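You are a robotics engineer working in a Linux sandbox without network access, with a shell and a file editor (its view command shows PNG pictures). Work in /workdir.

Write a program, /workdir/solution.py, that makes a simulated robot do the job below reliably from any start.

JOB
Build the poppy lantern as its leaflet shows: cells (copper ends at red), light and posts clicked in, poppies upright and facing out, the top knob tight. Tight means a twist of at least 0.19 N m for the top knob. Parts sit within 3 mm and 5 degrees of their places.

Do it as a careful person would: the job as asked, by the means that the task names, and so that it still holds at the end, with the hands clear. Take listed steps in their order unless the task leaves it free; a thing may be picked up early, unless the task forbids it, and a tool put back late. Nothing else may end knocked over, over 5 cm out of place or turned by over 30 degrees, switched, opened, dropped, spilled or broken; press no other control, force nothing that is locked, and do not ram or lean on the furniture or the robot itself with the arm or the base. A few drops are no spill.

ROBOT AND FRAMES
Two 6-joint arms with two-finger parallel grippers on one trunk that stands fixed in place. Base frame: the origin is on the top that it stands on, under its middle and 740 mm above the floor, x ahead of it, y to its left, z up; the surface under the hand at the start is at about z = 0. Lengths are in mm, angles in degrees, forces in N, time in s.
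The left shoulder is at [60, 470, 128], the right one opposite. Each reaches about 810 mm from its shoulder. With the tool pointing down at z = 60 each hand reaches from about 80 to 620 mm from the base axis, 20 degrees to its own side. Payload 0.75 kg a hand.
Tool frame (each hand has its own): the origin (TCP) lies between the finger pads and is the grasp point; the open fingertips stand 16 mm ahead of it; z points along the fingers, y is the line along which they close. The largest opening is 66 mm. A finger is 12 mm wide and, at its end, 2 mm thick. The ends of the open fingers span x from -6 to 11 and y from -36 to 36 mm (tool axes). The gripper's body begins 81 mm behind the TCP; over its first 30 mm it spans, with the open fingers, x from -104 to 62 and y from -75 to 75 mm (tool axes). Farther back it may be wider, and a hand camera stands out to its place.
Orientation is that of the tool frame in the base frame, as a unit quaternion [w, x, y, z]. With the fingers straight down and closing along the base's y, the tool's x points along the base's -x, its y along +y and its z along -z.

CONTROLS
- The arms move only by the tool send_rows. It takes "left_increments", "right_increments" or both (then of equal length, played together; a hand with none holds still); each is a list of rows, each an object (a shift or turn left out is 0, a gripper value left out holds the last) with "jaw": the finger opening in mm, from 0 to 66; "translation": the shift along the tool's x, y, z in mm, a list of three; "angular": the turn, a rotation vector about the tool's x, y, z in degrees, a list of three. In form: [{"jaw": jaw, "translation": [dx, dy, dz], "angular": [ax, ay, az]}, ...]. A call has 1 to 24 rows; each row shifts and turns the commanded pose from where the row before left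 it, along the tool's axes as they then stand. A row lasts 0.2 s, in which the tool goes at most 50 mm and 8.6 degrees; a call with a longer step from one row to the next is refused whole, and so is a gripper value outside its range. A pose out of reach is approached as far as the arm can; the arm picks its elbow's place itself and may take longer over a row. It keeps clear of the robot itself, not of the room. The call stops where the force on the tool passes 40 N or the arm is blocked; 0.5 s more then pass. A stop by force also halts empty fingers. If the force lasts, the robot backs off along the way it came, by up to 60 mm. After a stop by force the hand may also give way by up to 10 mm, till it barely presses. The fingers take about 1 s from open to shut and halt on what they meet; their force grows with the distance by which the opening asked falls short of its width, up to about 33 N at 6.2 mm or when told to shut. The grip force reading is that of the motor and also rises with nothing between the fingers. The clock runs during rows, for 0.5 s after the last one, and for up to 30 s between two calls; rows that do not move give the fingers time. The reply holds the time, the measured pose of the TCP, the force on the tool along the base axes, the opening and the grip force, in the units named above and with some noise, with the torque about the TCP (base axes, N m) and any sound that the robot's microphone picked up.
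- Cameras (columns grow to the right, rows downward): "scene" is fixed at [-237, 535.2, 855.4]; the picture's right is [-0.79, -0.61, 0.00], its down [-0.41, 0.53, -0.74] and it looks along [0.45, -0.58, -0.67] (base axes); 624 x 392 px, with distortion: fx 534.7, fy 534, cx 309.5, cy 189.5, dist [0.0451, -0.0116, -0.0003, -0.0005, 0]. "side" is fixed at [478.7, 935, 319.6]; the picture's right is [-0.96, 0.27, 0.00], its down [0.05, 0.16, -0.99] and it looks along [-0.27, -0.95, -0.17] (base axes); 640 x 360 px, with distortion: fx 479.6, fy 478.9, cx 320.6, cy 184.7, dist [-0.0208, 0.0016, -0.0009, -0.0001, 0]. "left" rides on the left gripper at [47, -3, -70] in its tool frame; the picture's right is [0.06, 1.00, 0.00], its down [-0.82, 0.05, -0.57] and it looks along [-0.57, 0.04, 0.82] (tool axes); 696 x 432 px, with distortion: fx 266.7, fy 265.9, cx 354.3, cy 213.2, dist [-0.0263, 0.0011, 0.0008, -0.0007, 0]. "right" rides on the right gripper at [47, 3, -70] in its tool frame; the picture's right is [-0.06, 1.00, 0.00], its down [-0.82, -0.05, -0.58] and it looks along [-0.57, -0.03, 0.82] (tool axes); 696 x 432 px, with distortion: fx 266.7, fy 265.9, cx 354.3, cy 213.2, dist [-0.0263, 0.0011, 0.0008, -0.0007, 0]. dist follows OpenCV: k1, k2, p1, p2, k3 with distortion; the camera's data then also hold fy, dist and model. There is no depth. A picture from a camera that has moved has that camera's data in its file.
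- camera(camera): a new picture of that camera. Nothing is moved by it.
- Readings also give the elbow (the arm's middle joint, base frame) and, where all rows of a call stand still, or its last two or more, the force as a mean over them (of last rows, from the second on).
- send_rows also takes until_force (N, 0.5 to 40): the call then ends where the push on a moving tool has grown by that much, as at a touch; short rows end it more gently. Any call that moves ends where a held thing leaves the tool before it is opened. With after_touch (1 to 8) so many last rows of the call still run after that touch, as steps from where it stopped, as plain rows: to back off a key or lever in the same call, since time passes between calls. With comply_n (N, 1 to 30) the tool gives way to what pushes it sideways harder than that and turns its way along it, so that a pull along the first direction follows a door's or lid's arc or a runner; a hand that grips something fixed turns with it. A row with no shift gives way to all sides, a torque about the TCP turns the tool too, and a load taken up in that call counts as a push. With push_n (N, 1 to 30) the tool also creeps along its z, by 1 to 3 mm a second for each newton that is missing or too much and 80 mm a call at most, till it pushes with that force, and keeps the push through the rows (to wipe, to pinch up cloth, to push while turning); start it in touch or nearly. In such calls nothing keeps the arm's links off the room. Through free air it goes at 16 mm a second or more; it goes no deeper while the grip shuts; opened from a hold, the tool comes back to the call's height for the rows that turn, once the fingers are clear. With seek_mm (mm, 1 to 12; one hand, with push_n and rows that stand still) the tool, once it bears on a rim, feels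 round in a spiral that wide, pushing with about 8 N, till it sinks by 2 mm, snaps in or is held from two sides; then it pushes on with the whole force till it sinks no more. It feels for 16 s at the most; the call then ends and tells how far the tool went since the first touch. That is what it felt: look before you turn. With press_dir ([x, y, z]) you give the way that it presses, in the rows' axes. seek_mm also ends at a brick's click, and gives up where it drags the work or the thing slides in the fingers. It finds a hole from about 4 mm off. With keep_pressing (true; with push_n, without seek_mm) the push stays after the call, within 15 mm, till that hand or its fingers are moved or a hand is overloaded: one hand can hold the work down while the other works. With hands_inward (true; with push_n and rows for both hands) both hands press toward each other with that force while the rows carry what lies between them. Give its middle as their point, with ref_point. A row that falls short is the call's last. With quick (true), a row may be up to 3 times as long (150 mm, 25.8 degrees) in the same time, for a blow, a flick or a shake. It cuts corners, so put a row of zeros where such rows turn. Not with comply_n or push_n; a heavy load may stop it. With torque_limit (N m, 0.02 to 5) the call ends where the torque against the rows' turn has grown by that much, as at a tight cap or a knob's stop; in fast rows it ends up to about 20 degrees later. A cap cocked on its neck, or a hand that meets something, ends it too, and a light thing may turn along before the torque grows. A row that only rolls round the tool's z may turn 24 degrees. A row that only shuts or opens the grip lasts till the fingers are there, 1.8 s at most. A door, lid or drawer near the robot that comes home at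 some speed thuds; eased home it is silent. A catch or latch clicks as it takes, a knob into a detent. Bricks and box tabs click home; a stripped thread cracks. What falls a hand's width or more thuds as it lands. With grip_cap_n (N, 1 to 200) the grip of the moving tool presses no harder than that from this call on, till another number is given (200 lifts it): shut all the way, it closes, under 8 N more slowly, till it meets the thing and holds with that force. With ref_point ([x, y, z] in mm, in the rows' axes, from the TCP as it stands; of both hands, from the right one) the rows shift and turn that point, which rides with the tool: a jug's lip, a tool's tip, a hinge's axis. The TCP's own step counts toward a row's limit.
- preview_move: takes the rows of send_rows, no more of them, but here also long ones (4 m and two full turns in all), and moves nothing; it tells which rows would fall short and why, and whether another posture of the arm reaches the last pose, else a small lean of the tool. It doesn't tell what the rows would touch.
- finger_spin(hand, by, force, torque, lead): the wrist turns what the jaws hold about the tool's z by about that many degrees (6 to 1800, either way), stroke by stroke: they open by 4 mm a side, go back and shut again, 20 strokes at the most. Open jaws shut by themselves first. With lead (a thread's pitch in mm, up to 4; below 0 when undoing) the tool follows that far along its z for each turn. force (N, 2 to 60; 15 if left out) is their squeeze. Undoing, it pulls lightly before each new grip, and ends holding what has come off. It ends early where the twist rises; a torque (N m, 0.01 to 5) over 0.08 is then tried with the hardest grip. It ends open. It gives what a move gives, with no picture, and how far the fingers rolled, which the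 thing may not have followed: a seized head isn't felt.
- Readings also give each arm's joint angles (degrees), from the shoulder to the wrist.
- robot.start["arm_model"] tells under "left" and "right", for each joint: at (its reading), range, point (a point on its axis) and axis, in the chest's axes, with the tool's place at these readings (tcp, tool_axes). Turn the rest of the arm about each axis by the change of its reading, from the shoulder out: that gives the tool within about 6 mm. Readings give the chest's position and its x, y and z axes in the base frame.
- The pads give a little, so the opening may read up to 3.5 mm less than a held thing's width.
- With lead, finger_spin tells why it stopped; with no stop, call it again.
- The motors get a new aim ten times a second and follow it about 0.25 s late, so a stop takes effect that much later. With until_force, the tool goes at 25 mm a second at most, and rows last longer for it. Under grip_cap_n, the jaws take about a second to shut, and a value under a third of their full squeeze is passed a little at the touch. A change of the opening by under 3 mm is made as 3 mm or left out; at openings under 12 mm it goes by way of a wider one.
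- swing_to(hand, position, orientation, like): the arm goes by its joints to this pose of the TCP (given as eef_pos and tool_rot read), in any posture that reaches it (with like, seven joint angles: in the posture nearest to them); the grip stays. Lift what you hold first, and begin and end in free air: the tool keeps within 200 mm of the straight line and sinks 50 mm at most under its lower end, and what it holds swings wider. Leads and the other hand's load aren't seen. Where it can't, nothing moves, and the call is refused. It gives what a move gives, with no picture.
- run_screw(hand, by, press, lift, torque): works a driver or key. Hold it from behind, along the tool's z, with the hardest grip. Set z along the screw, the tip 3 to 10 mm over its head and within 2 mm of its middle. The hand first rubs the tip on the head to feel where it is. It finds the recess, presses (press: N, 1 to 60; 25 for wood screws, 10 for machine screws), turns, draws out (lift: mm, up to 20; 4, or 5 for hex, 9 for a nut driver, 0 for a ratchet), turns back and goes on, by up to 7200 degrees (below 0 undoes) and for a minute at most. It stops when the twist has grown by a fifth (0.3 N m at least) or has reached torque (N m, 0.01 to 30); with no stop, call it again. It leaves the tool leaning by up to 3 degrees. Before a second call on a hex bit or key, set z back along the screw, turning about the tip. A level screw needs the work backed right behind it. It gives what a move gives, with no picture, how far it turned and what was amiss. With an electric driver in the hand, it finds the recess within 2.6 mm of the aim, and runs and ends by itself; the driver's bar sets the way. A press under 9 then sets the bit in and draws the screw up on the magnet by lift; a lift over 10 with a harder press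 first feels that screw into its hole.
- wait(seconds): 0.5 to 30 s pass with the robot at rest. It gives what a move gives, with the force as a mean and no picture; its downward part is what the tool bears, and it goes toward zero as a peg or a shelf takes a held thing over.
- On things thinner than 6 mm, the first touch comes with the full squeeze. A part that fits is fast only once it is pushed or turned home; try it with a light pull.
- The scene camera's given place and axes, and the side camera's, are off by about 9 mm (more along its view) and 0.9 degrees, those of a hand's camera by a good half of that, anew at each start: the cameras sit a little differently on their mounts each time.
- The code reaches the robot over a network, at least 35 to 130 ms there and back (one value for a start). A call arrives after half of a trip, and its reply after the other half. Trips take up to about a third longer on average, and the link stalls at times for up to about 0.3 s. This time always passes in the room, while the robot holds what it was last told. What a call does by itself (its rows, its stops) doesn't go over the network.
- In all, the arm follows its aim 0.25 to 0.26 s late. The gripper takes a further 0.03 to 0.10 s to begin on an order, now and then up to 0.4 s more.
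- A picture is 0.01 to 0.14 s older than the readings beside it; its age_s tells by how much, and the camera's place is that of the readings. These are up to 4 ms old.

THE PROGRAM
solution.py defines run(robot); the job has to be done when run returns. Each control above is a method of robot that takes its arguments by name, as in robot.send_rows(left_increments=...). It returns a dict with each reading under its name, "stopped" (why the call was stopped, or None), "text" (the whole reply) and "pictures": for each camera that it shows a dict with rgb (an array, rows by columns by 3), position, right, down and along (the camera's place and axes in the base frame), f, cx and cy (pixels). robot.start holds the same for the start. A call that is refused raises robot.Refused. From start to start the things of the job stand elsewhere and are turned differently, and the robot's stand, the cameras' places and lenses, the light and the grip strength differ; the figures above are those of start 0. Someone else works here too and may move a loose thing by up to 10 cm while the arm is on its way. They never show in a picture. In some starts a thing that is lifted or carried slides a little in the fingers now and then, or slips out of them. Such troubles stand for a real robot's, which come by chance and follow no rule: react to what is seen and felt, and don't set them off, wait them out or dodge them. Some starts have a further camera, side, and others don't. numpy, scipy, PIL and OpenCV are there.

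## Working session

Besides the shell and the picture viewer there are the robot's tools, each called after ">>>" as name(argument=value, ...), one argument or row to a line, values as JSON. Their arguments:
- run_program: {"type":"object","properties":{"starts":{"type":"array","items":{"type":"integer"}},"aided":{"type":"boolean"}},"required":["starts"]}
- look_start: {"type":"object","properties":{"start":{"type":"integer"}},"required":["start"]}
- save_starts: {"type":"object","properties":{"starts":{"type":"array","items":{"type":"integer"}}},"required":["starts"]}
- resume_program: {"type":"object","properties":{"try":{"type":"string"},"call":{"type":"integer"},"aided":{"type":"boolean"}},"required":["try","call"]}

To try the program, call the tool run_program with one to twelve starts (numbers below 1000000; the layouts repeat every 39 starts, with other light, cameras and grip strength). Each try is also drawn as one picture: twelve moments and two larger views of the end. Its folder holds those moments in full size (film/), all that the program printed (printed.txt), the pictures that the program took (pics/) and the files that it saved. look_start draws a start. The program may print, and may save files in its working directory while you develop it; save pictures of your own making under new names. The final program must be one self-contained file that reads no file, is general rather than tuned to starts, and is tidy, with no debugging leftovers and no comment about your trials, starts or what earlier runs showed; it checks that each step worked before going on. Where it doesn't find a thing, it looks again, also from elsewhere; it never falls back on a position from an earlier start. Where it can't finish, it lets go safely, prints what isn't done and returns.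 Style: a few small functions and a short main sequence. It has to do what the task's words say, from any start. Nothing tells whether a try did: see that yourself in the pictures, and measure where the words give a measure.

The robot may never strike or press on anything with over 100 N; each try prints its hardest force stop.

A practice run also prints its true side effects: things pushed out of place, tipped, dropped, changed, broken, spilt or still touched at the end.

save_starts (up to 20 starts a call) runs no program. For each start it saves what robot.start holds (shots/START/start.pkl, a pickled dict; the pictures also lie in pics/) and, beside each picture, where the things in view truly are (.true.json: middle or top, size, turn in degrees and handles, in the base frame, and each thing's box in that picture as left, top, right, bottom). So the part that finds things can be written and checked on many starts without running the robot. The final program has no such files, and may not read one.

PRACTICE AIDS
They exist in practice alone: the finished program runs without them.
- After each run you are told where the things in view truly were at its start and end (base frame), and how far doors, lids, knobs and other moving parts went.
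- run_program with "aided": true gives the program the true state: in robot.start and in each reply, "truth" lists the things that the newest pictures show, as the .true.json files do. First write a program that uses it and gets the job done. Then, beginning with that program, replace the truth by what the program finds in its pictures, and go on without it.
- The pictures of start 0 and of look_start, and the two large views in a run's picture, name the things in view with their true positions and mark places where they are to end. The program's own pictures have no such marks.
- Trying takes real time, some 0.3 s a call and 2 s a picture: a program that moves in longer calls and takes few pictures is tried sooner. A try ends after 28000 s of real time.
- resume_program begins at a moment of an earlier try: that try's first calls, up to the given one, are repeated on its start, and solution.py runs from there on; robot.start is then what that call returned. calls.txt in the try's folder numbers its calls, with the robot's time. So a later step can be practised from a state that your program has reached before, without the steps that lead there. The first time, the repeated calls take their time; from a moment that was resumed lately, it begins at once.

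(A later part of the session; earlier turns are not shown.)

```bash
cd /workdir; cat > lay.py <<'E'
import json,pickle
for s in range(39):
    t=json.load(open(f'shots/{s}/pics/000_scene.true.json'))['things']
    d=pickle.load(open(f'shots/{s}/start.pkl','rb'))
    print('S',s,list(d['pictures']), 'L',d['left_eef_pos'],'R',d['right_eef_pos'], 'scene',d['pictures']['scene']['position'])
    o=[]
    for x in t:
        n=x['name'].split()[-1]
        o.append(f"{n}({x['centre'][0]:.0f},{x['centre'][1]:.0f},{x['centre'][2]:.0f}|{x['yaw']:.0f},{x['tilt']})")
    print('   ',' '.join(o))
E
python3 lay.py
```

```text
S 0 ['scene', 'right', 'left', 'side'] L [396.6, 470.4, 289.9] R [281.4, -365.3, 295.6] scene [-237.   535.2  855.4]
    base(229,-102,21|-97,0) pane(135,119,52|-124,3) pane(165,98,52|-124,3) pane(199,75,52|-124,3) pane(229,55,52|-124,3) frame(373,-337,24|-166,0) roof(395,-104,19|-91,0) cell(90,-111,7|85,0) cell(129,-312,13|145,9) stick(408,-213,10|-140,92) post(238,-260,65|-90,0) post(238,-299,65|-90,0) post(237,-338,65|-90,0) post(237,-377,65|-90,0) knob(374,98,15|141,0) sleeve(360,456,26|90,0)
S 1 ['scene', 'right', 'left', 'side'] L [395.2, 469.7, 203.1] R [346.9, -373.8, 324.1] scene [-135.9  550.3  964.2]
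    base(248,-205,21|-88,0) pane(157,-9,52|-87,3) pane(193,-7,52|-87,3) pane(234,-5,52|-87,3) pane(269,-3,52|-87,3) frame(396,-416,24|-80,0) roof(396,-213,19|-97,0) cell(40,-177,7|107,0) cell(238,-348,17|-87,8) stick(137,-133,10|48,92) post(285,-323,65|-87,0) post(286,-362,65|-87,0) post(288,-401,65|-87,0) post(290,-440,65|-87,0) knob(386,-14,15|-117,0) guard(390,450,5|-90,0)
S 2 ['scene', 'right', 'left', 'side'] L [287.8, 9.6, 217.4] R [293.9, -297.3, 342.1] scene [-62.3 189.3 837.3]
    base(299,-68,21|-94,0) pane(195,87,52|-82,3) pane(231,92,52|-82,3) pane(271,98,52|-82,3) pane(307,103,52|-82,3) frame(442,-260,24|-94,0) roof(448,-99,19|-89,0) cell(184,-43,7|64,0) cell(293,-247,17|-87,8) stick(330,-421,10|43,92) post(339,-221,65|-87,0) post(341,-260,65|-87,0) post(344,-299,65|-87,0) post(346,-338,65|-87,0) knob(397,76,15|-146,0) rack(251,95,10|-82,0)
S 3 ['scene', 'right', 'left', 'side'] L [396.4, 471.0, 270.1] R [346.3, -370.9, 276.0] scene [-183.1  662.9  823.3]
    base(190,-141,21|101,0) pane(216,54,52|-105,3) pane(251,44,52|-105,3) pane(290,33,52|-105,3) pane(325,23,52|-105,3) frame(391,-300,24|-86,0) roof(346,-133,19|-86,0) cell(58,-264,7|-33,0) cell(243,-282,17|-93,8) stick(433,-436,10|36,92) post(292,-261,65|-93,0) post(290,-300,65|-93,0) post(287,-339,65|-93,0) post(285,-378,65|-93,0) knob(430,-33,15|-107,0) sleeve(360,406,26|90,0)
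S 4 ['scene', 'right', 'left', 'side'] L [396.2, 470.9, 254.7] R [398.0, -419.3, 260.4] scene [-145.6  817.7 1153.6]
    base(265,-119,21|-78,0) pane(163,39,52|-93,3) pane(199,37,52|-93,3) pane(240,34,52|-93,3) pane(276,32,52|-93,3) frame(443,-377,24|96,0) roof(444,-135,19|-83,0) cell(126,-249,7|-162,0) cell(266,-235,13|65,9) stick(415,-263,10|25,92) post(328,-244,65|-93,0) post(326,-283,65|-93,0) post(324,-322,65|-93,0) post(322,-361,65|-93,0) knob(441,27,15|-46,0) sleeve(410,406,26|90,0)
S 5 ['scene', 'right', 'left', 'side'] L [347.5, 58.1, 219.1] R [399.9, -379.1, 265.9] scene [-181.9  428.   704.3]
    base(157,-31,21|-113,0) pane(166,133,52|-76,3) pane(201,142,52|-76,3) pane(241,152,52|-76,3) pane(276,161,52|-76,3) frame(438,-201,24|-97,0) roof(389,-21,19|-105,0) cell(182,-215,7|-117,0) cell(212,-151,10|151,15) stick(404,-367,10|-71,92) post(340,-161,65|-93,0) post(338,-200,65|-93,0) post(336,-239,65|-93,0) post(334,-278,65|-93,0) knob(374,126,15|167,0) rack(221,147,10|-76,0)
S 6 ['scene', 'right', 'left', 'side'] L [344.0, 77.7, 248.2] R [318.7, -270.7, 304.6] scene [-247.3  361.5  721.5]
    base(165,-10,21|180,0) pane(139,127,52|-90,3) pane(175,126,52|-90,3) pane(216,126,52|-90,3) pane(252,126,52|-90,3) frame(393,-248,24|-93,0) roof(354,-41,19|-69,0) cell(201,-186,17|-99,8) cell(244,-193,17|-99,8) stick(167,-136,13|-142,85) post(295,-177,65|-99,0) post(289,-216,65|-99,0) post(283,-254,65|-99,0) post(276,-293,65|-99,0) knob(303,108,15|134,0) rack(196,126,10|-90,0)
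S 7 ['scene', 'right', 'left', 'side'] L [287.8, 9.2, 218.6] R [323.1, -397.1, 289.7] scene [-302.   975.2 1145.6]
    base(290,-79,21|-102,0) pane(206,89,52|-62,3) pane(238,106,52|-62,3) pane(274,125,52|-62,3) pane(306,142,52|-62,3) frame(413,-293,24|99,0) roof(445,-115,19|-90,0) cell(140,-89,7|0,0) cell(248,-211,17|-93,8) stick(260,-376,10|103,92) post(298,-191,65|-93,0) post(295,-229,65|-93,0) post(293,-268,65|-93,0) post(291,-307,65|-93,0) knob(446,0,15|113,0) rack(256,115,10|-62,0)
S 8 ['scene', 'right', 'left', 'side'] L [288.3, -5.8, 218.7] R [280.5, -310.5, 322.8] scene [-472.3  872.1 1318.7]
    base(124,-138,21|-61,0) pane(148,29,52|-80,3) pane(184,35,52|-80,3) pane(224,42,52|-80,3) pane(259,48,52|-80,3) frame(401,-332,24|93,0) roof(381,-154,19|11,0) cell(114,-293,7|77,0) cell(240,-285,17|-87,8) stick(-8,-322,10|-164,92) post(287,-259,65|-87,0) post(289,-298,65|-87,0) post(291,-337,65|-87,0) post(294,-376,65|-87,0) knob(343,-23,15|160,0) rack(204,38,10|-80,0)
S 9 ['scene', 'right', 'left', 'side'] L [286.6, 21.4, 218.8] R [346.9, -299.7, 221.1] scene [   5.7  612.9 1157. ]
    base(234,-90,21|-118,0) pane(307,78,52|-62,3) pane(339,95,52|-62,3) pane(375,114,52|-62,3) pane(407,131,52|-62,3) frame(477,-361,24|162,0) roof(445,-115,19|-90,0) cell(115,-216,7|-20,0) cell(292,-241,17|-82,8) stick(165,-293,10|-157,92) post(336,-211,65|-82,0) post(342,-250,65|-82,0) post(347,-289,65|-82,0) post(352,-327,65|-82,0) knob(482,-18,15|-176,0) stand(300,-275,10|-82,0)
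S 10 ['scene', 'right', 'left', 'side'] L [348.9, 50.4, 219.0] R [432.2, -380.7, 220.7] scene [-289.8  459.5 1094.6]
    base(237,-47,21|42,0) pane(266,160,52|-114,3) pane(299,145,52|-114,3) pane(336,129,52|-114,3) pane(369,114,52|-114,3) frame(435,-261,24|-101,0) roof(414,-29,19|-78,0) cell(239,-190,17|-90,8) cell(282,-190,17|-90,8) stick(184,-375,10|-68,92) post(330,-166,65|-90,0) post(330,-205,65|-90,0) post(330,-244,65|-90,0) post(330,-283,65|-90,0) knob(435,106,15|-47,0) rack(318,137,10|-114,0)
S 11 ['scene', 'right', 'left', 'side'] L [349.2, 49.9, 217.6] R [353.0, -321.6, 300.0] scene [-165.9  605.   614. ]
    base(224,-31,21|-101,0) pane(110,151,52|-85,3) pane(146,154,52|-85,3) pane(187,158,52|-85,3) pane(223,162,52|-85,3) frame(382,-285,24|-103,0) roof(387,-127,19|93,0) cell(157,-155,11|-8,9) cell(233,-215,17|79,14) stick(84,-77,10|-140,92) post(280,-166,65|-90,0) post(280,-205,65|-90,0) post(280,-244,65|-90,0) post(280,-283,65|-90,0) knob(373,108,15|164,0) leaflet(575,-56,133|-90,0)
S 12 ['scene', 'right', 'left', 'side'] L [288.2, 0.2, 217.7] R [292.5, -357.4, 247.3] scene [ 499.9  911.  1303. ]
    base(251,-75,21|-96,0) pane(213,114,52|-89,3) pane(249,115,52|-89,3) pane(290,115,52|-89,3) pane(326,116,52|-89,3) frame(442,-266,24|-88,0) roof(436,-110,19|-94,0) cell(120,-248,7|-141,0) cell(275,-171,7|3,0) stick(364,-393,10|1,92) post(330,-216,65|-90,0) post(330,-255,65|-90,0) post(330,-294,65|-90,0) post(330,-333,65|-90,0) knob(378,51,15|-153,0) rack(270,115,10|-89,0)
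S 13 ['scene', 'right', 'left', 'side'] L [286.3, 35.6, 269.3] R [293.7, -196.3, 283.3] scene [542.6 376.7 845.4]
    base(156,-38,21|52,0) pane(215,172,52|-107,3) pane(250,161,52|-107,3) pane(289,149,52|-107,3) pane(323,139,52|-107,3) frame(431,-280,24|-103,0) roof(442,-72,19|-101,0) cell(193,-231,10|166,13) cell(274,-222,17|-91,8) stick(311,-147,10|-168,92) post(322,-199,65|-91,0) post(322,-238,65|-91,0) post(321,-277,65|-91,0) post(321,-316,65|-91,0) knob(331,43,15|-52,0) rack(269,155,10|-107,0)
S 14 ['scene', 'right', 'left', 'side'] L [349.4, 44.3, 218.7] R [325.3, -262.3, 286.1] scene [-254.6  509.7 1112.1]
    base(286,-108,21|-93,0) pane(283,98,52|-101,3) pane(319,91,52|-101,3) pane(359,83,52|-101,3) pane(394,76,52|-101,3) frame(429,-298,24|5,0) roof(439,-107,19|-83,0) cell(117,-214,7|82,0) cell(257,-275,17|-85,8) stick(87,-81,10|176,92) post(303,-247,65|-85,0) post(306,-286,65|-85,0) post(309,-325,65|-85,0) post(313,-364,65|-85,0) knob(340,-14,15|2,0) rack(339,87,10|-101,0)
S 15 ['scene', 'right', 'left', 'side'] L [395.7, 471.1, 240.5] R [275.5, -366.0, 245.9] scene [-179.5  533.   913.2]
    base(279,-141,21|19,0) pane(272,90,52|-120,3) pane(303,71,52|-120,3) pane(338,51,52|-120,3) pane(369,33,52|-120,3) frame(450,-320,24|-90,0) roof(445,-165,19|-90,0) cell(130,-324,7|42,0) cell(279,-285,13|-175,0) stick(99,-132,10|-173,92) post(352,-304,65|-96,0) post(348,-343,65|-96,0) post(344,-382,65|-96,0) post(340,-421,65|-96,0) knob(397,-45,15|94,0) sleeve(410,406,26|90,0)
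S 16 ['scene', 'right', 'left', 'side'] L [396.4, 469.9, 286.3] R [288.7, -392.6, 292.6] scene [-86.2 633.1 820.7]
    base(222,-64,21|-84,0) pane(194,96,52|-70,3) pane(228,109,52|-70,3) pane(266,123,52|-70,3) pane(300,135,52|-70,3) frame(398,-280,24|-84,0) roof(372,-133,19|-87,0) cell(19,-191,7|24,0) cell(263,-214,11|-91,10) stick(302,-450,10|-146,92) post(293,-241,65|-89,0) post(293,-280,65|-89,0) post(294,-319,65|-89,0) post(294,-358,65|-89,0) knob(402,65,15|-132,0) sleeve(360,456,26|90,0)
S 17 ['scene', 'right', 'left', 'side'] L [286.2, 36.3, 267.5] R [313.1, -277.3, 317.6] scene [-214.8 -422.5  864.2]
    base(186,-28,21|104,0) pane(179,136,52|-101,3) pane(214,129,52|-101,3) pane(254,121,52|-101,3) pane(290,115,52|-101,3) frame(357,-230,24|-92,0) roof(354,-49,19|-99,0) cell(173,-120,7|-167,80) cell(192,-234,16|-91,8) stick(25,-118,10|-175,92) post(241,-186,65|-94,0) post(238,-224,65|-94,0) post(236,-263,65|-94,0) post(233,-302,65|-94,0) knob(345,192,15|-144,0) rack(234,125,10|-101,0)
S 18 ['scene', 'right', 'left', 'side'] L [288.6, -6.8, 218.5] R [309.2, -386.9, 262.0] scene [-387.1  510.  1036.6]
    base(250,-97,21|-176,0) pane(136,117,52|-111,3) pane(170,104,52|-111,3) pane(208,89,52|-111,3) pane(241,76,52|-111,3) frame(442,-312,24|-88,0) roof(421,-130,19|82,0) cell(119,-276,7|-87,0) cell(285,-261,17|-90,8) stick(115,-140,10|156,92) post(333,-238,65|-90,0) post(333,-277,65|-90,0) post(333,-316,65|-90,0) post(333,-355,65|-90,0) knob(318,23,15|-55,0) rack(189,96,10|-111,0)
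S 19 ['scene', 'right', 'left', 'side'] L [287.9, 4.2, 217.6] R [312.5, -277.6, 298.1] scene [-69.6 298.7 842.8]
    base(271,-31,21|-98,0) pane(179,122,52|-86,3) pane(215,125,52|-86,3) pane(256,128,52|-86,3) pane(292,130,52|-86,3) frame(447,-198,24|-174,0) roof(437,-53,19|-83,0) cell(114,-133,7|-18,0) cell(285,-199,16|-102,8) stick(194,-263,11|0,93) post(330,-166,65|-90,0) post(330,-205,65|-90,0) post(330,-244,65|-90,0) post(330,-283,65|-90,0) knob(438,92,15|-105,0) rack(236,126,10|-86,0)
S 20 ['scene', 'right', 'left', 'side'] L [288.9, -6.6, 217.3] R [322.3, -437.2, 246.1] scene [-53.  374.  839.2]
    base(259,-164,21|-94,0) pane(172,-14,52|-65,3) pane(205,1,52|-65,3) pane(242,18,52|-65,3) pane(274,34,52|-65,3) frame(514,-483,24|-102,0) roof(432,-251,19|-73,0) cell(138,-287,7|75,0) cell(255,-383,17|-83,8) stick(106,-180,10|61,92) post(300,-354,65|-83,0) post(305,-393,65|-83,0) post(309,-431,65|-83,0) post(314,-470,65|-83,0) knob(486,-63,15|39,0) rack(223,10,10|-65,0)
S 21 ['scene', 'right', 'left', 'side'] L [395.0, 469.9, 202.9] R [272.4, -378.9, 351.2] scene [  2.4 562.3 988.7]
    base(273,-133,21|139,0) pane(194,68,52|-96,3) pane(230,65,52|-96,3) pane(270,60,52|-96,3) pane(306,56,52|-96,3) frame(444,-368,24|89,0) roof(445,-182,19|-90,0) cell(227,-308,13|-24,18) cell(291,-315,17|-100,8) stick(152,-343,10|-12,92) post(343,-300,65|-100,0) post(336,-339,65|-100,0) post(329,-377,65|-100,0) post(322,-415,65|-100,0) knob(404,82,15|-49,0) sleeve(410,406,26|90,0)
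S 22 ['scene', 'right', 'left', 'side'] L [396.4, 470.5, 279.6] R [331.4, -382.9, 284.9] scene [-51.4 671.8 781.4]
    base(262,-126,21|80,0) pane(154,36,52|-79,3) pane(189,43,52|-79,3) pane(229,50,52|-79,3) pane(265,57,52|-79,3) frame(451,-316,24|-94,0) roof(435,-159,19|87,0) cell(180,-268,7|1,0) cell(302,-316,17|-98,8) stick(294,-368,16|136,92) post(352,-299,65|-98,0) post(347,-338,65|-98,0) post(342,-376,65|-98,0) post(337,-415,65|-98,0) knob(472,39,15|-78,0) sleeve(410,406,26|90,0)
S 23 ['scene', 'right', 'left', 'side'] L [395.1, 469.5, 203.4] R [361.2, -465.2, 322.7] scene [-80.2 647.1 848.8]
    base(308,-170,21|91,0) pane(237,8,52|-88,3) pane(273,10,52|-88,3) pane(314,11,52|-88,3) pane(350,13,52|-88,3) frame(450,-370,24|-90,0) roof(445,-215,19|-90,0) cell(151,-321,7|119,0) cell(280,-371,17|-79,8) stick(169,-224,10|-125,92) post(322,-338,65|-79,0) post(330,-376,65|-79,0) post(337,-415,65|-79,0) post(345,-453,65|-79,0) knob(441,-110,15|15,0) guard(440,450,5|-90,0)
S 24 ['scene', 'right', 'left', 'side'] L [332.6, 116.4, 218.7] R [348.7, -228.9, 219.6] scene [-702.3  846.8 1073.2]
    base(292,-25,21|-94,0) pane(158,131,52|-84,3) pane(194,135,52|-84,3) pane(234,139,52|-84,3) pane(270,143,52|-84,3) frame(411,-262,24|-92,0) roof(441,-60,19|-93,0) cell(138,-115,7|-170,0) cell(255,-181,17|-95,8) stick(159,8,10|-74,92) post(305,-162,65|-95,0) post(301,-201,65|-95,0) post(297,-240,65|-95,0) post(294,-279,65|-95,0) knob(404,78,15|-175,0) stand(254,-216,10|-95,0)
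S 25 ['scene', 'right', 'left', 'side'] L [287.3, 15.5, 218.9] R [268.7, -230.4, 336.1] scene [-477.8  657.3  752.7]
    base(185,-42,21|91,0) pane(172,157,52|-123,3) pane(202,137,52|-123,3) pane(236,115,52|-123,3) pane(267,95,52|-123,3) frame(401,-238,24|-92,0) roof(350,-65,19|-90,0) cell(133,-186,7|-68,0) cell(258,-194,17|-94,8) stick(234,-309,14|-128,99) post(307,-174,65|-94,0) post(304,-213,65|-94,0) post(302,-251,65|-94,0) post(299,-290,65|-94,0) knob(350,52,15|-63,0) rack(219,126,10|-123,0)
S 26 ['scene', 'right', 'left', 'side'] L [288.4, 3.0, 218.3] R [326.9, -260.6, 294.3] scene [-509.3  697.6 1347. ]
    base(252,-85,21|180,0) pane(169,121,52|-111,3) pane(202,108,52|-111,3) pane(240,94,52|-111,3) pane(274,81,52|-111,3) frame(436,-299,24|-99,0) roof(442,-12,19|-80,0) cell(127,-160,7|125,0) cell(365,-169,7|2,0) stick(198,-278,14|-97,80) post(303,-226,65|-77,0) post(312,-264,65|-77,0) post(321,-302,65|-77,0) post(330,-340,65|-77,0) knob(415,163,15|-51,0) rack(221,101,10|-111,0)
S 27 ['scene', 'right', 'left', 'side'] L [350.9, 31.6, 217.8] R [356.8, -394.2, 288.7] scene [-81.5 442.1 811.2]
    base(298,-69,21|-87,0) pane(205,87,52|-79,3) pane(240,93,52|-79,3) pane(280,101,52|-79,3) pane(315,108,52|-79,3) frame(490,-398,24|-8,0) roof(452,-141,19|-91,0) cell(78,-147,7|-8,0) cell(305,-188,11|110,54) stick(123,-228,10|112,92) post(340,-217,65|-88,0) post(341,-256,65|-88,0) post(343,-295,65|-88,0) post(344,-334,65|-88,0) knob(488,89,15|-167,0) rack(260,97,10|-79,0)
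S 28 ['scene', 'right', 'left', 'side'] L [287.5, 18.8, 218.5] R [305.9, -285.0, 286.4] scene [-262.   447.  1103.1]
    base(179,-71,21|-7,0) pane(196,99,52|-80,3) pane(232,105,52|-80,3) pane(272,112,52|-80,3) pane(307,118,52|-80,3) frame(428,-249,24|-87,0) roof(360,-95,19|-102,0) cell(156,-188,7|149,0) cell(272,-246,17|-87,8) stick(424,-380,10|-123,92) post(318,-220,65|-87,0) post(320,-259,65|-87,0) post(322,-298,65|-87,0) post(324,-337,65|-87,0) knob(458,29,15|142,0) rack(252,108,10|-80,0)
S 29 ['scene', 'right', 'left', 'side'] L [288.4, 4.3, 218.8] R [355.0, -284.8, 244.8] scene [-168.6 -462.8  870.3]
    base(301,-76,21|0,0) pane(196,118,52|-92,3) pane(232,117,52|-92,3) pane(273,116,52|-92,3) pane(309,115,52|-92,3) frame(450,-270,24|-90,0) roof(452,-113,19|-89,0) cell(108,-221,7|-23,0) cell(294,-207,12|95,11) stick(96,-80,10|-159,92) post(334,-226,65|-81,0) post(340,-265,65|-81,0) post(346,-303,65|-81,0) post(353,-342,65|-81,0) knob(427,34,15|-164,0) rack(253,117,10|-92,0)
S 30 ['scene', 'right', 'left', 'side'] L [287.9, -0.1, 217.3] R [349.9, -326.8, 254.8] scene [-947.7 1238.  1156.7]
    base(284,-83,21|-88,0) pane(165,50,52|-62,3) pane(197,67,52|-62,3) pane(233,86,52|-62,3) pane(265,103,52|-62,3) frame(422,-248,24|87,0) roof(433,-92,19|-96,0) cell(135,-242,7|38,0) cell(252,-211,13|79,18) stick(215,-356,16|-90,93) post(294,-222,65|-80,0) post(301,-261,65|-80,0) post(309,-299,65|-80,0) post(316,-337,65|-80,0) knob(380,16,15|50,0) rack(215,76,10|-62,0)
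S 31 ['scene', 'right', 'left', 'side'] L [288.8, -3.2, 217.2] R [296.5, -295.3, 315.3] scene [571.1 321.2 783.7]
    base(261,-60,21|-92,0) pane(260,101,52|-74,3) pane(294,111,52|-74,3) pane(334,122,52|-74,3) pane(368,132,52|-74,3) frame(450,-270,24|-90,0) roof(425,-125,19|-101,0) cell(104,-155,7|3,0) cell(349,-198,7|-54,122) stick(210,-348,14|148,99) post(352,-280,65|-104,0) post(343,-318,65|-104,0) post(333,-356,65|-104,0) post(324,-394,65|-104,0) knob(409,6,15|-153,0) rack(314,117,10|-74,0)
S 32 ['scene', 'right', 'left', 'side'] L [396.3, 469.4, 280.8] R [360.1, -371.1, 287.0] scene [-328.4 -517.2 1256.6]
    base(255,-83,21|-74,0) pane(219,75,52|-87,3) pane(255,77,52|-87,3) pane(295,80,52|-87,3) pane(331,82,52|-87,3) frame(421,-322,24|161,0) roof(425,-65,19|-85,0) cell(94,-145,7|-138,114) cell(192,-239,17|-89,8) stick(146,-350,16|-177,93) post(239,-215,65|-89,0) post(240,-254,65|-89,0) post(241,-293,65|-89,0) post(242,-332,65|-89,0) knob(403,53,15|78,0) sleeve(410,456,26|90,0)
S 33 ['scene', 'right', 'left', 'side'] L [396.6, 470.7, 295.4] R [349.8, -445.3, 301.5] scene [-101.1  495.3  913. ]
    base(285,-114,21|8,0) pane(277,49,52|-103,3) pane(312,41,52|-103,3) pane(352,31,52|-103,3) pane(387,23,52|-103,3) frame(442,-289,24|-92,0) roof(441,-115,19|-90,0) cell(128,-188,7|-118,0) cell(282,-240,17|-90,8) stick(225,-404,10|100,92) post(330,-216,65|-90,0) post(330,-255,65|-90,0) post(330,-294,65|-90,0) post(330,-333,65|-90,0) knob(477,87,15|38,0) sleeve(410,456,26|90,0)
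S 34 ['scene', 'right', 'left', 'side'] L [397.0, 470.5, 291.8] R [333.5, -384.3, 298.0] scene [-200.6  552.8  837.1]
    base(176,-49,21|94,0) pane(158,145,52|-114,3) pane(191,131,52|-114,3) pane(228,114,52|-114,3) pane(261,100,52|-114,3) frame(400,-246,24|-83,0) roof(393,-59,19|-88,0) cell(110,-168,7|99,0) cell(225,-210,17|-81,8) stick(249,-321,15|-125,80) post(269,-179,65|-81,0) post(275,-218,65|-81,0) post(281,-257,65|-81,0) post(287,-295,65|-81,0) knob(383,47,15|169,0) sleeve(360,454,26|90,0)
S 35 ['scene', 'right', 'left', 'side'] L [394.7, 470.6, 202.9] R [308.2, -323.4, 333.3] scene [-203.6  839.6 1076.4]
    base(195,-83,21|2,0) pane(295,47,52|-56,3) pane(325,67,52|-56,3) pane(359,90,52|-56,3) pane(389,110,52|-56,3) frame(449,-292,24|-88,0) roof(426,-124,19|-104,0) cell(185,-202,13|35,9) cell(244,-225,17|-85,8) stick(235,-384,10|170,92) post(290,-197,65|-85,0) post(293,-236,65|-85,0) post(297,-275,65|-85,0) post(300,-314,65|-85,0) knob(464,2,15|71,0) sleeve(410,456,26|90,0)
S 36 ['scene', 'right', 'left', 'side'] L [288.6, 2.7, 217.7] R [315.2, -274.8, 272.1] scene [ 28.1 373.  827.7]
    base(283,-99,21|-88,0) pane(159,75,52|-90,3) pane(195,75,52|-90,3) pane(236,75,52|-90,3) pane(272,76,52|-90,3) frame(412,-303,24|-85,0) roof(443,-93,19|175,0) cell(173,-186,7|29,0) cell(249,-282,17|-110,8) stick(140,-33,10|51,92) post(302,-276,65|-110,0) post(289,-313,65|-110,0) post(276,-349,65|-110,0) post(263,-386,65|-110,0) knob(401,117,15|-2,0) rack(216,75,10|-90,0)
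S 37 ['scene', 'right', 'left', 'side'] L [395.2, 469.4, 203.0] R [376.6, -391.9, 303.9] scene [-155.5  622.   931.2]
    base(187,-80,21|-163,0) pane(270,71,52|-69,3) pane(303,84,52|-69,3) pane(341,99,52|-69,3) pane(375,112,52|-69,3) frame(467,-369,24|15,0) roof(406,-111,19|-119,0) cell(78,-105,7|-107,0) cell(170,-276,7|94,44) stick(103,-246,10|-101,92) post(333,-253,65|-99,0) post(327,-291,65|-99,0) post(320,-329,65|-99,0) post(314,-368,65|-99,0) knob(475,49,15|144,0) sleeve(410,456,26|90,0)
S 38 ['scene', 'right', 'left', 'side'] L [395.1, 470.9, 202.9] R [324.0, -471.3, 322.7] scene [-85.6 616.8 862.6]
    base(201,-197,21|-85,0) pane(88,-25,52|-76,3) pane(123,-16,52|-76,3) pane(163,-6,52|-76,3) pane(198,2,52|-76,3) frame(400,-370,24|-90,0) roof(391,-219,19|90,0) cell(76,-202,7|-71,0) cell(126,-320,7|94,45) stick(321,-350,10|-22,92) post(280,-316,65|-90,0) post(280,-355,65|-90,0) post(280,-394,65|-90,0) post(280,-433,65|-90,0) knob(327,-90,15|-20,0) guard(390,450,5|-90,0)
```

```bash
cd /workdir; mkdir -p v; python3 -c "
from PIL import Image
for k in range(0,39,9):
    W=Image.new('RGB',(624*3,392*3))
    for i in range(9):
        if k+i<39:
            W.paste(Image.open(f'shots/{k+i}/pics/000_scene.png'),((i%3)*624,(i//3)*392))
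    W.save(f'v/scene{k}.png')
"
```

```text
(no output)
```

View /workdir/v/scene0.png

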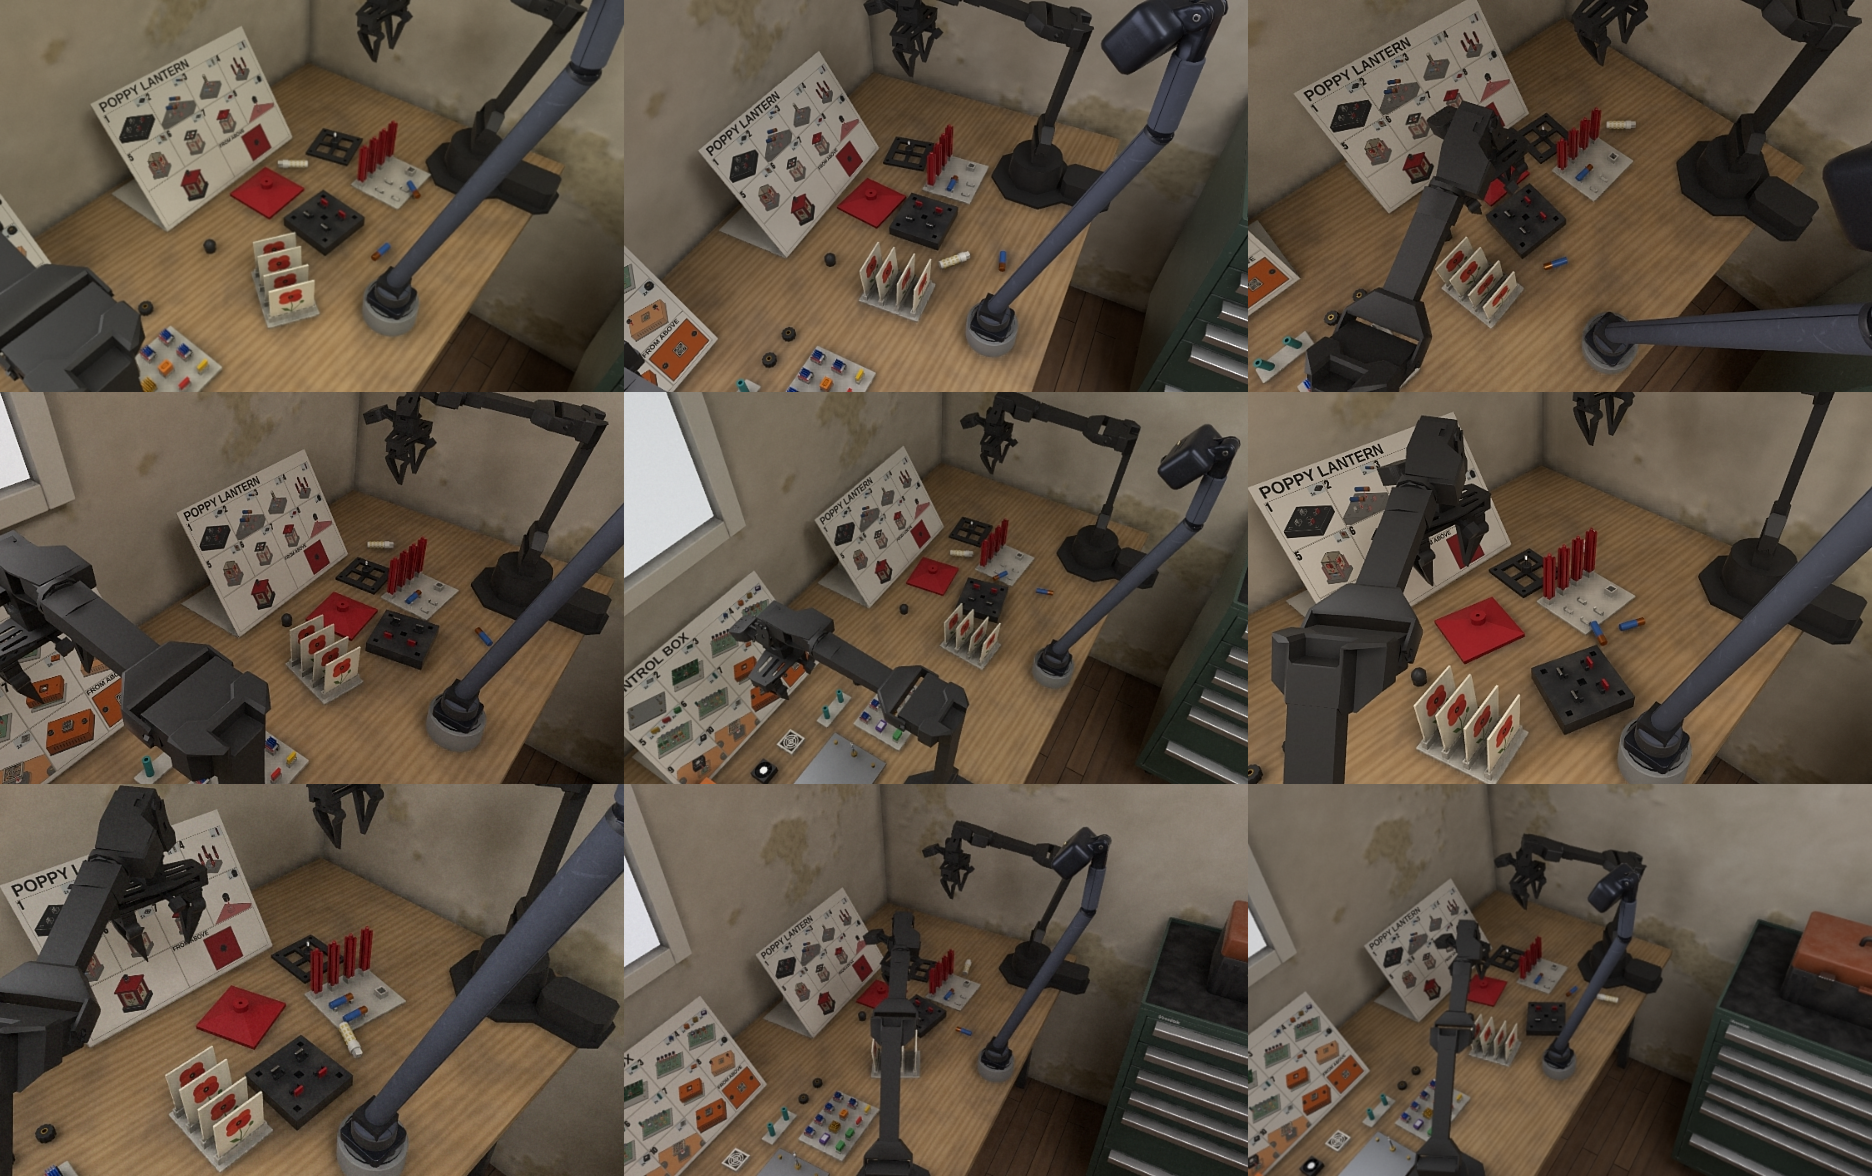

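View /workdir/v/scene9.png

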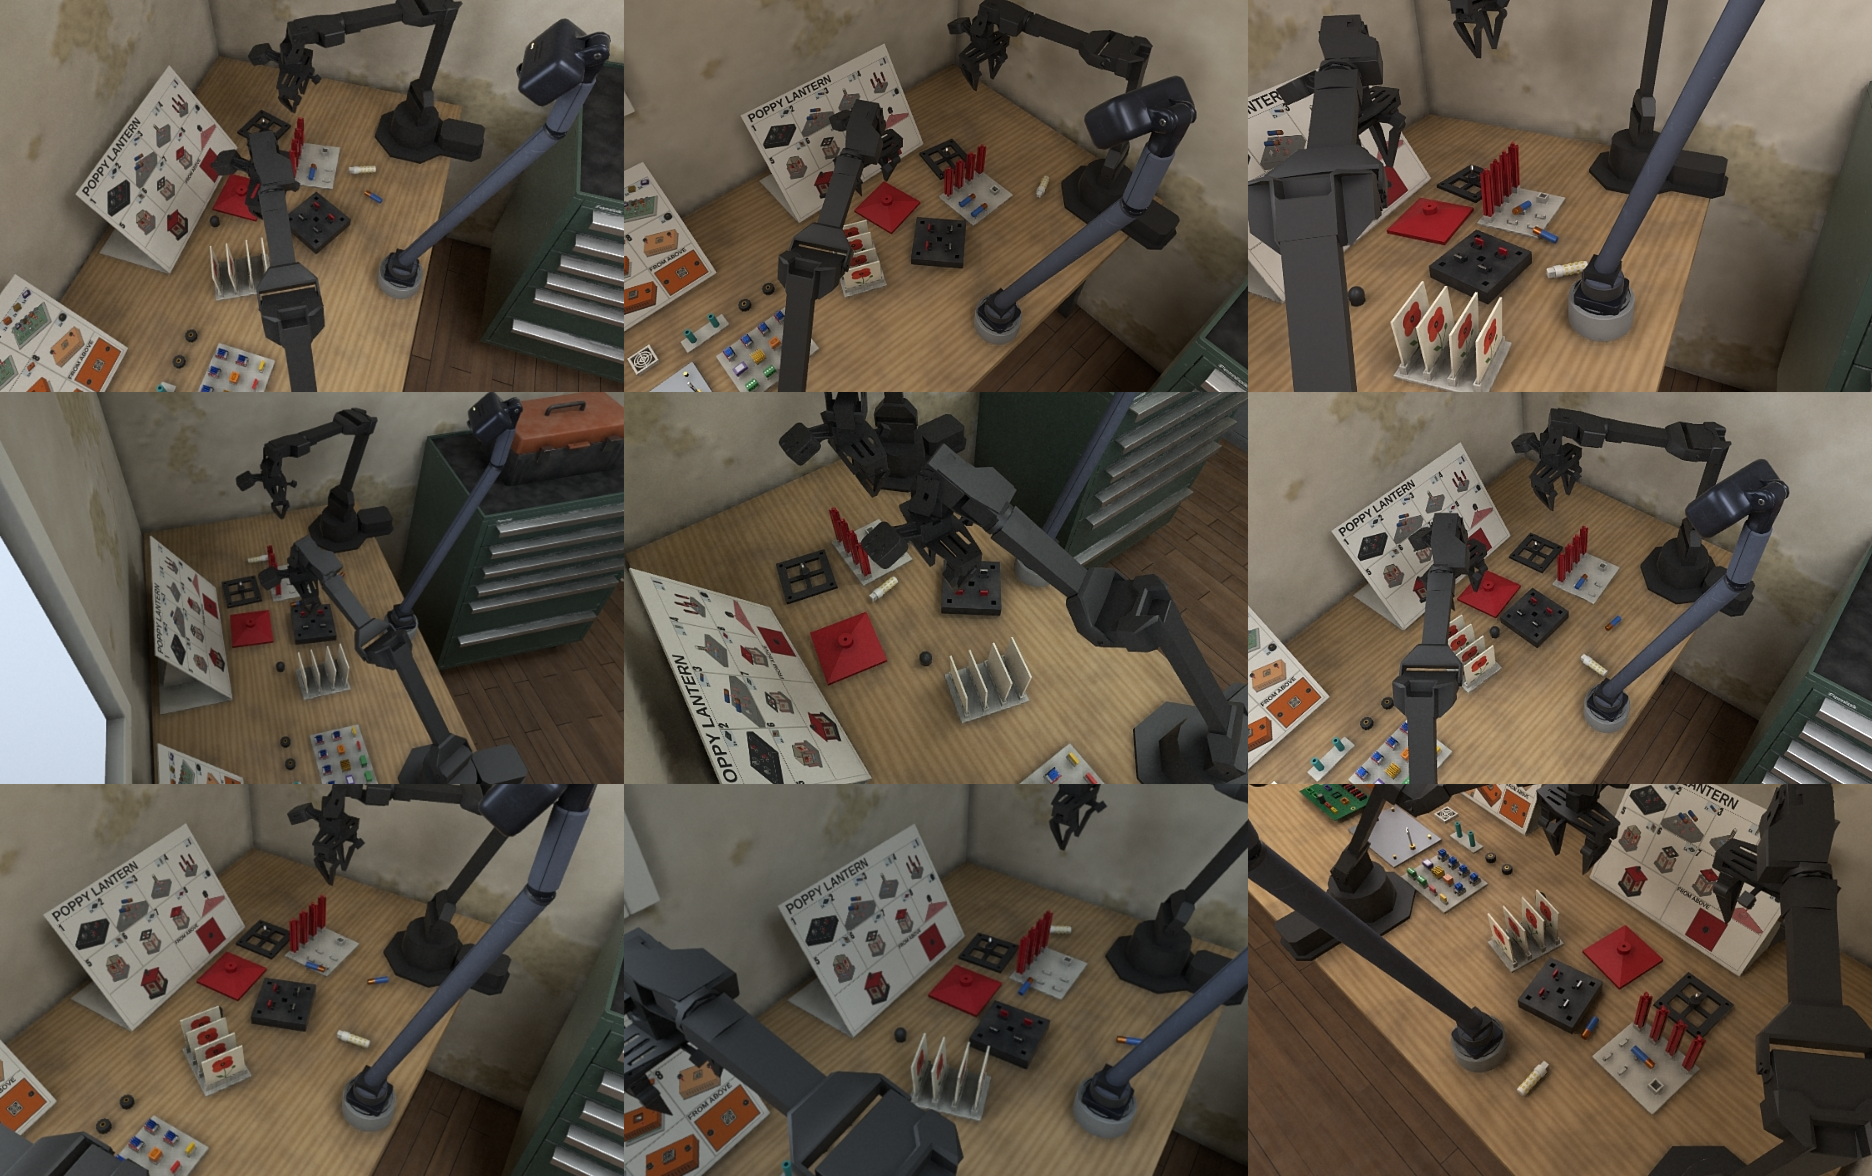

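```bash
cd /workdir; cat > solution.py <<'E'
import numpy as np
from scipy.spatial.transform import Rotation as Rot

DOWN = np.diag([-1.,1.,-1.])
def rot(axis,deg): return Rot.from_euler(axis,deg,degrees=True).as_matrix()
def quat(R):
    q=Rot.from_matrix(R).as_quat(); return [float(q[3]),float(q[0]),float(q[1]),float(q[2])]
def run(robot):
    print([a for a in dir(robot) if not a.startswith('_')])
    print(robot.start.keys())
    print(robot.start.get('truth'))
    def sw(p,yaw,pitch,hand='right'):
        R=rot('z',yaw)@rot('y',-pitch)@DOWN
        try:
            r=robot.swing_to(hand=hand,position=[float(x) for x in p],orientation=quat(R))
            print(p,yaw,pitch,r['text'])
            r=robot.camera(camera=hand)
            print(r['text'])
        except robot.Refused as e:
            print('refused',p,yaw,pitch,e)
    sw([400,-200,260],0,30)
    sw([440,-200,230],0,30)
    sw([440,-60,230],0,30)
    sw([440,-60,170],0,30)
    sw([440,-200,170],0,30)
    sw([300,-100,200],0,-30)
    sw([280,-100,110],0,-30)
    sw([250,-100,110],0,0)
    sw([250,-100,200],0,0)
    sw([250,-320,200],0,-30)
    sw([400,-320,120],0,-20)
    sw([420,-200,100],0,-20)
    sw([420,-100,120],0,-20)
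    sw([200,50,200],30,0)
E

```

```text
(no output)
```

>>> run_program(
  starts=[0],
  aided=true,
)

```text
start 0: the program ran to its end; ended at 20 s after 28 calls; force stops 0; side effects: none; picture: runs/004_start0/film.png
truly, at the start (base frame, mm): lantern base middle [229.0, -102.0, 21.0], turned -97.0 degrees; poppy pane middle [135.0, 119.0, 52.0], turned -124.0 degrees; poppy pane middle [165.0, 98.0, 52.0], turned -124.0 degrees; poppy pane middle [199.0, 75.0, 52.0], turned -124.0 degrees; poppy pane middle [229.0, 55.0, 52.0], turned -124.0 degrees; top frame middle [373.0, -337.0, 24.0], turned -166.0 degrees; lantern roof middle [395.0, -104.0, 19.0], turned -91.0 degrees; lantern cell middle [90.0, -111.0, 7.0], turned 85.0 degrees; lantern cell middle [129.0, -312.0, 13.0], turned 145.0 degrees; light stick middle [408.0, -213.0, 10.0], turned -140.0 degrees; grooved post middle [238.0, -260.0, 65.0], turned -90.0 degrees; grooved post middle [238.0, -299.0, 65.0], turned -90.0 degrees; grooved post middle [237.0, -338.0, 65.0], turned -90.0 degrees; grooved post middle [237.0, -377.0, 65.0], turned -90.0 degrees; top knob middle [374.0, 98.0, 15.0], turned 141.0 degrees; spacer sleeve middle [360.0, 456.0, 26.0], turned 90.0 degrees
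truly, at the end (base frame, mm): lantern base middle [229.0, -102.0, 21.0], turned -97.0 degrees; poppy pane middle [135.0, 119.0, 52.0], turned -124.0 degrees; poppy pane middle [165.0, 98.0, 52.0], turned -124.0 degrees; poppy pane middle [199.0, 75.0, 52.0], turned -124.0 degrees; poppy pane middle [229.0, 55.0, 52.0], turned -124.0 degrees; top frame middle [373.0, -337.0, 24.0], turned -166.0 degrees; lantern roof middle [395.0, -104.0, 19.0], turned -91.0 degrees; lantern cell middle [90.0, -111.0, 7.0], turned 85.0 degrees; lantern cell middle [129.0, -312.0, 13.0], turned 145.0 degrees; light stick middle [408.0, -213.0, 10.0], turned -140.0 degrees; grooved post middle [238.0, -260.0, 65.0], turned -90.0 degrees; grooved post middle [238.0, -299.0, 65.0], turned -90.0 degrees; grooved post middle [237.0, -338.0, 65.0], turned -90.0 degrees; grooved post middle [237.0, -377.0, 65.0], turned -90.0 degrees; top knob middle [374.0, 98.0, 15.0], turned 141.0 degrees; panel rack middle [182.0, 87.0, 10.0], turned -124.0 degrees
3, -0.004]
right_wrist_force: [-9.0, -3.8, 0.5]
right_torque: [-0.02, 0.37, -0.02]
right_width: 66.0
right_gripper_force: 0.0
right_joint angles: [20.3, 17.9, 0.0, 90.2, 6.8, 92.0, 19.4]
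right_elbow: [200.0, -417.9, 395.0]
chest position: [-0.0, 0.0, 128.1]
chest axes: [[1.0, 0.0, 0.0], [0.0, 1.0, 0.0], [0.0, 0.0, 1.0]]
taken
[420, -200, 100] 0 -20 time_s: 16.9
left_eef_pos: [396.7, 470.4, 290.3]
left_tool_rot: [-0.009, 0.002, 1.0, 0.001]
left_wrist_force: [-0.5, -0.8, -1.1]
left_torque: [0.01, -0.16, -0.01]
left_width: 66.0
left_gripper_force: 0.1
left_joint angles: [0.0, -2.6, 0.0, 81.1, -0.1, 102.5, -0.2]
left_elbow: [106.1, 470.1, 430.1]
right_eef_pos: [417.4, -201.3, 93.7]
right_tool_rot: [-0.179, -0.003, 0.984, -0.005]
right_wrist_force: [-12.6, -7.7, -1.8]
right_torque: [0.07, -0.35, -0.01]
right_width: 66.0
right_gripper_force: 0.1
right_joint angles: [32.4, 33.2, 0.0, 69.6, 10.3, 95.2, 31.3]
right_elbow: [240.9, -355.1, 346.9]
chest position: [-0.0, 0.0, 128.1]
chest axes: [[1.0, 0.0, 0.0], [0.0, 1.0, 0.0], [0.0, 0.0, 1.0]]
taken
[420, -100, 120] 0 -20 time_s: 18.5
left_eef_pos: [396.7, 470.4, 290.3]
left_tool_rot: [-0.009, 0.002, 1.0, 0.001]
left_wrist_force: [-1.1, -0.1, -0.7]
left_torque: [0.02, -0.11, 0.03]
left_width: 66.0
left_gripper_force: 0.1
left_joint angles: [0.0, -2.6, 0.0, 81.1, -0.1, 102.5, -0.2]
left_elbow: [106.1, 470.1, 430.1]
right_eef_pos: [419.7, -101.2, 112.3]
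right_tool_rot: [-0.179, 0.001, 0.984, -0.005]
right_wrist_force: [-17.0, -14.6, -3.2]
right_torque: [0.25, -0.23, -0.03]
right_width: 66.0
right_gripper_force: 0.1
right_joint angles: [40.8, 50.1, 0.0, 35.1, 13.8, 110.4, 43.9]
right_elbow: [263.1, -294.8, 275.1]
chest position: [-0.0, 0.0, 128.1]
chest axes: [[1.0, 0.0, 0.0], [0.0, 1.0, 0.0], [0.0, 0.0, 1.0]]
taken
[200, 50, 200] 30 0 time_s: 20.1
left_eef_pos: [396.7, 470.3, 290.3]
left_tool_rot: [-0.009, 0.002, 1.0, 0.001]
left_wrist_force: [-1.0, -0.1, -0.2]
left_torque: [0.04, -0.1, 0.02]
left_width: 66.0
left_gripper_force: 0.1
left_joint angles: [0.0, -2.6, 0.0, 81.1, -0.1, 102.5, -0.2]
left_elbow: [106.1, 470.1, 430.1]
right_eef_pos: [197.0, 51.2, 176.4]
right_tool_rot: [-0.014, -0.262, 0.965, -0.022]
right_wrist_force: [0.5, 4.2, -5.0]
right_torque: [-0.09, 0.11, 0.04]
right_width: 66.0
right_gripper_force: 0.0
right_joint angles: [75.2, 48.5, 0.0, 23.3, 0.2, 111.1, 44.9]
right_elbow: [126.9, -215.0, 281.9]
chest position: [-0.0, 0.0, 128.1]
chest axes: [[1.0, 0.0, 0.0], [0.0, 1.0, 0.0], [0.0, 0.0, 1.0]]
taken
```

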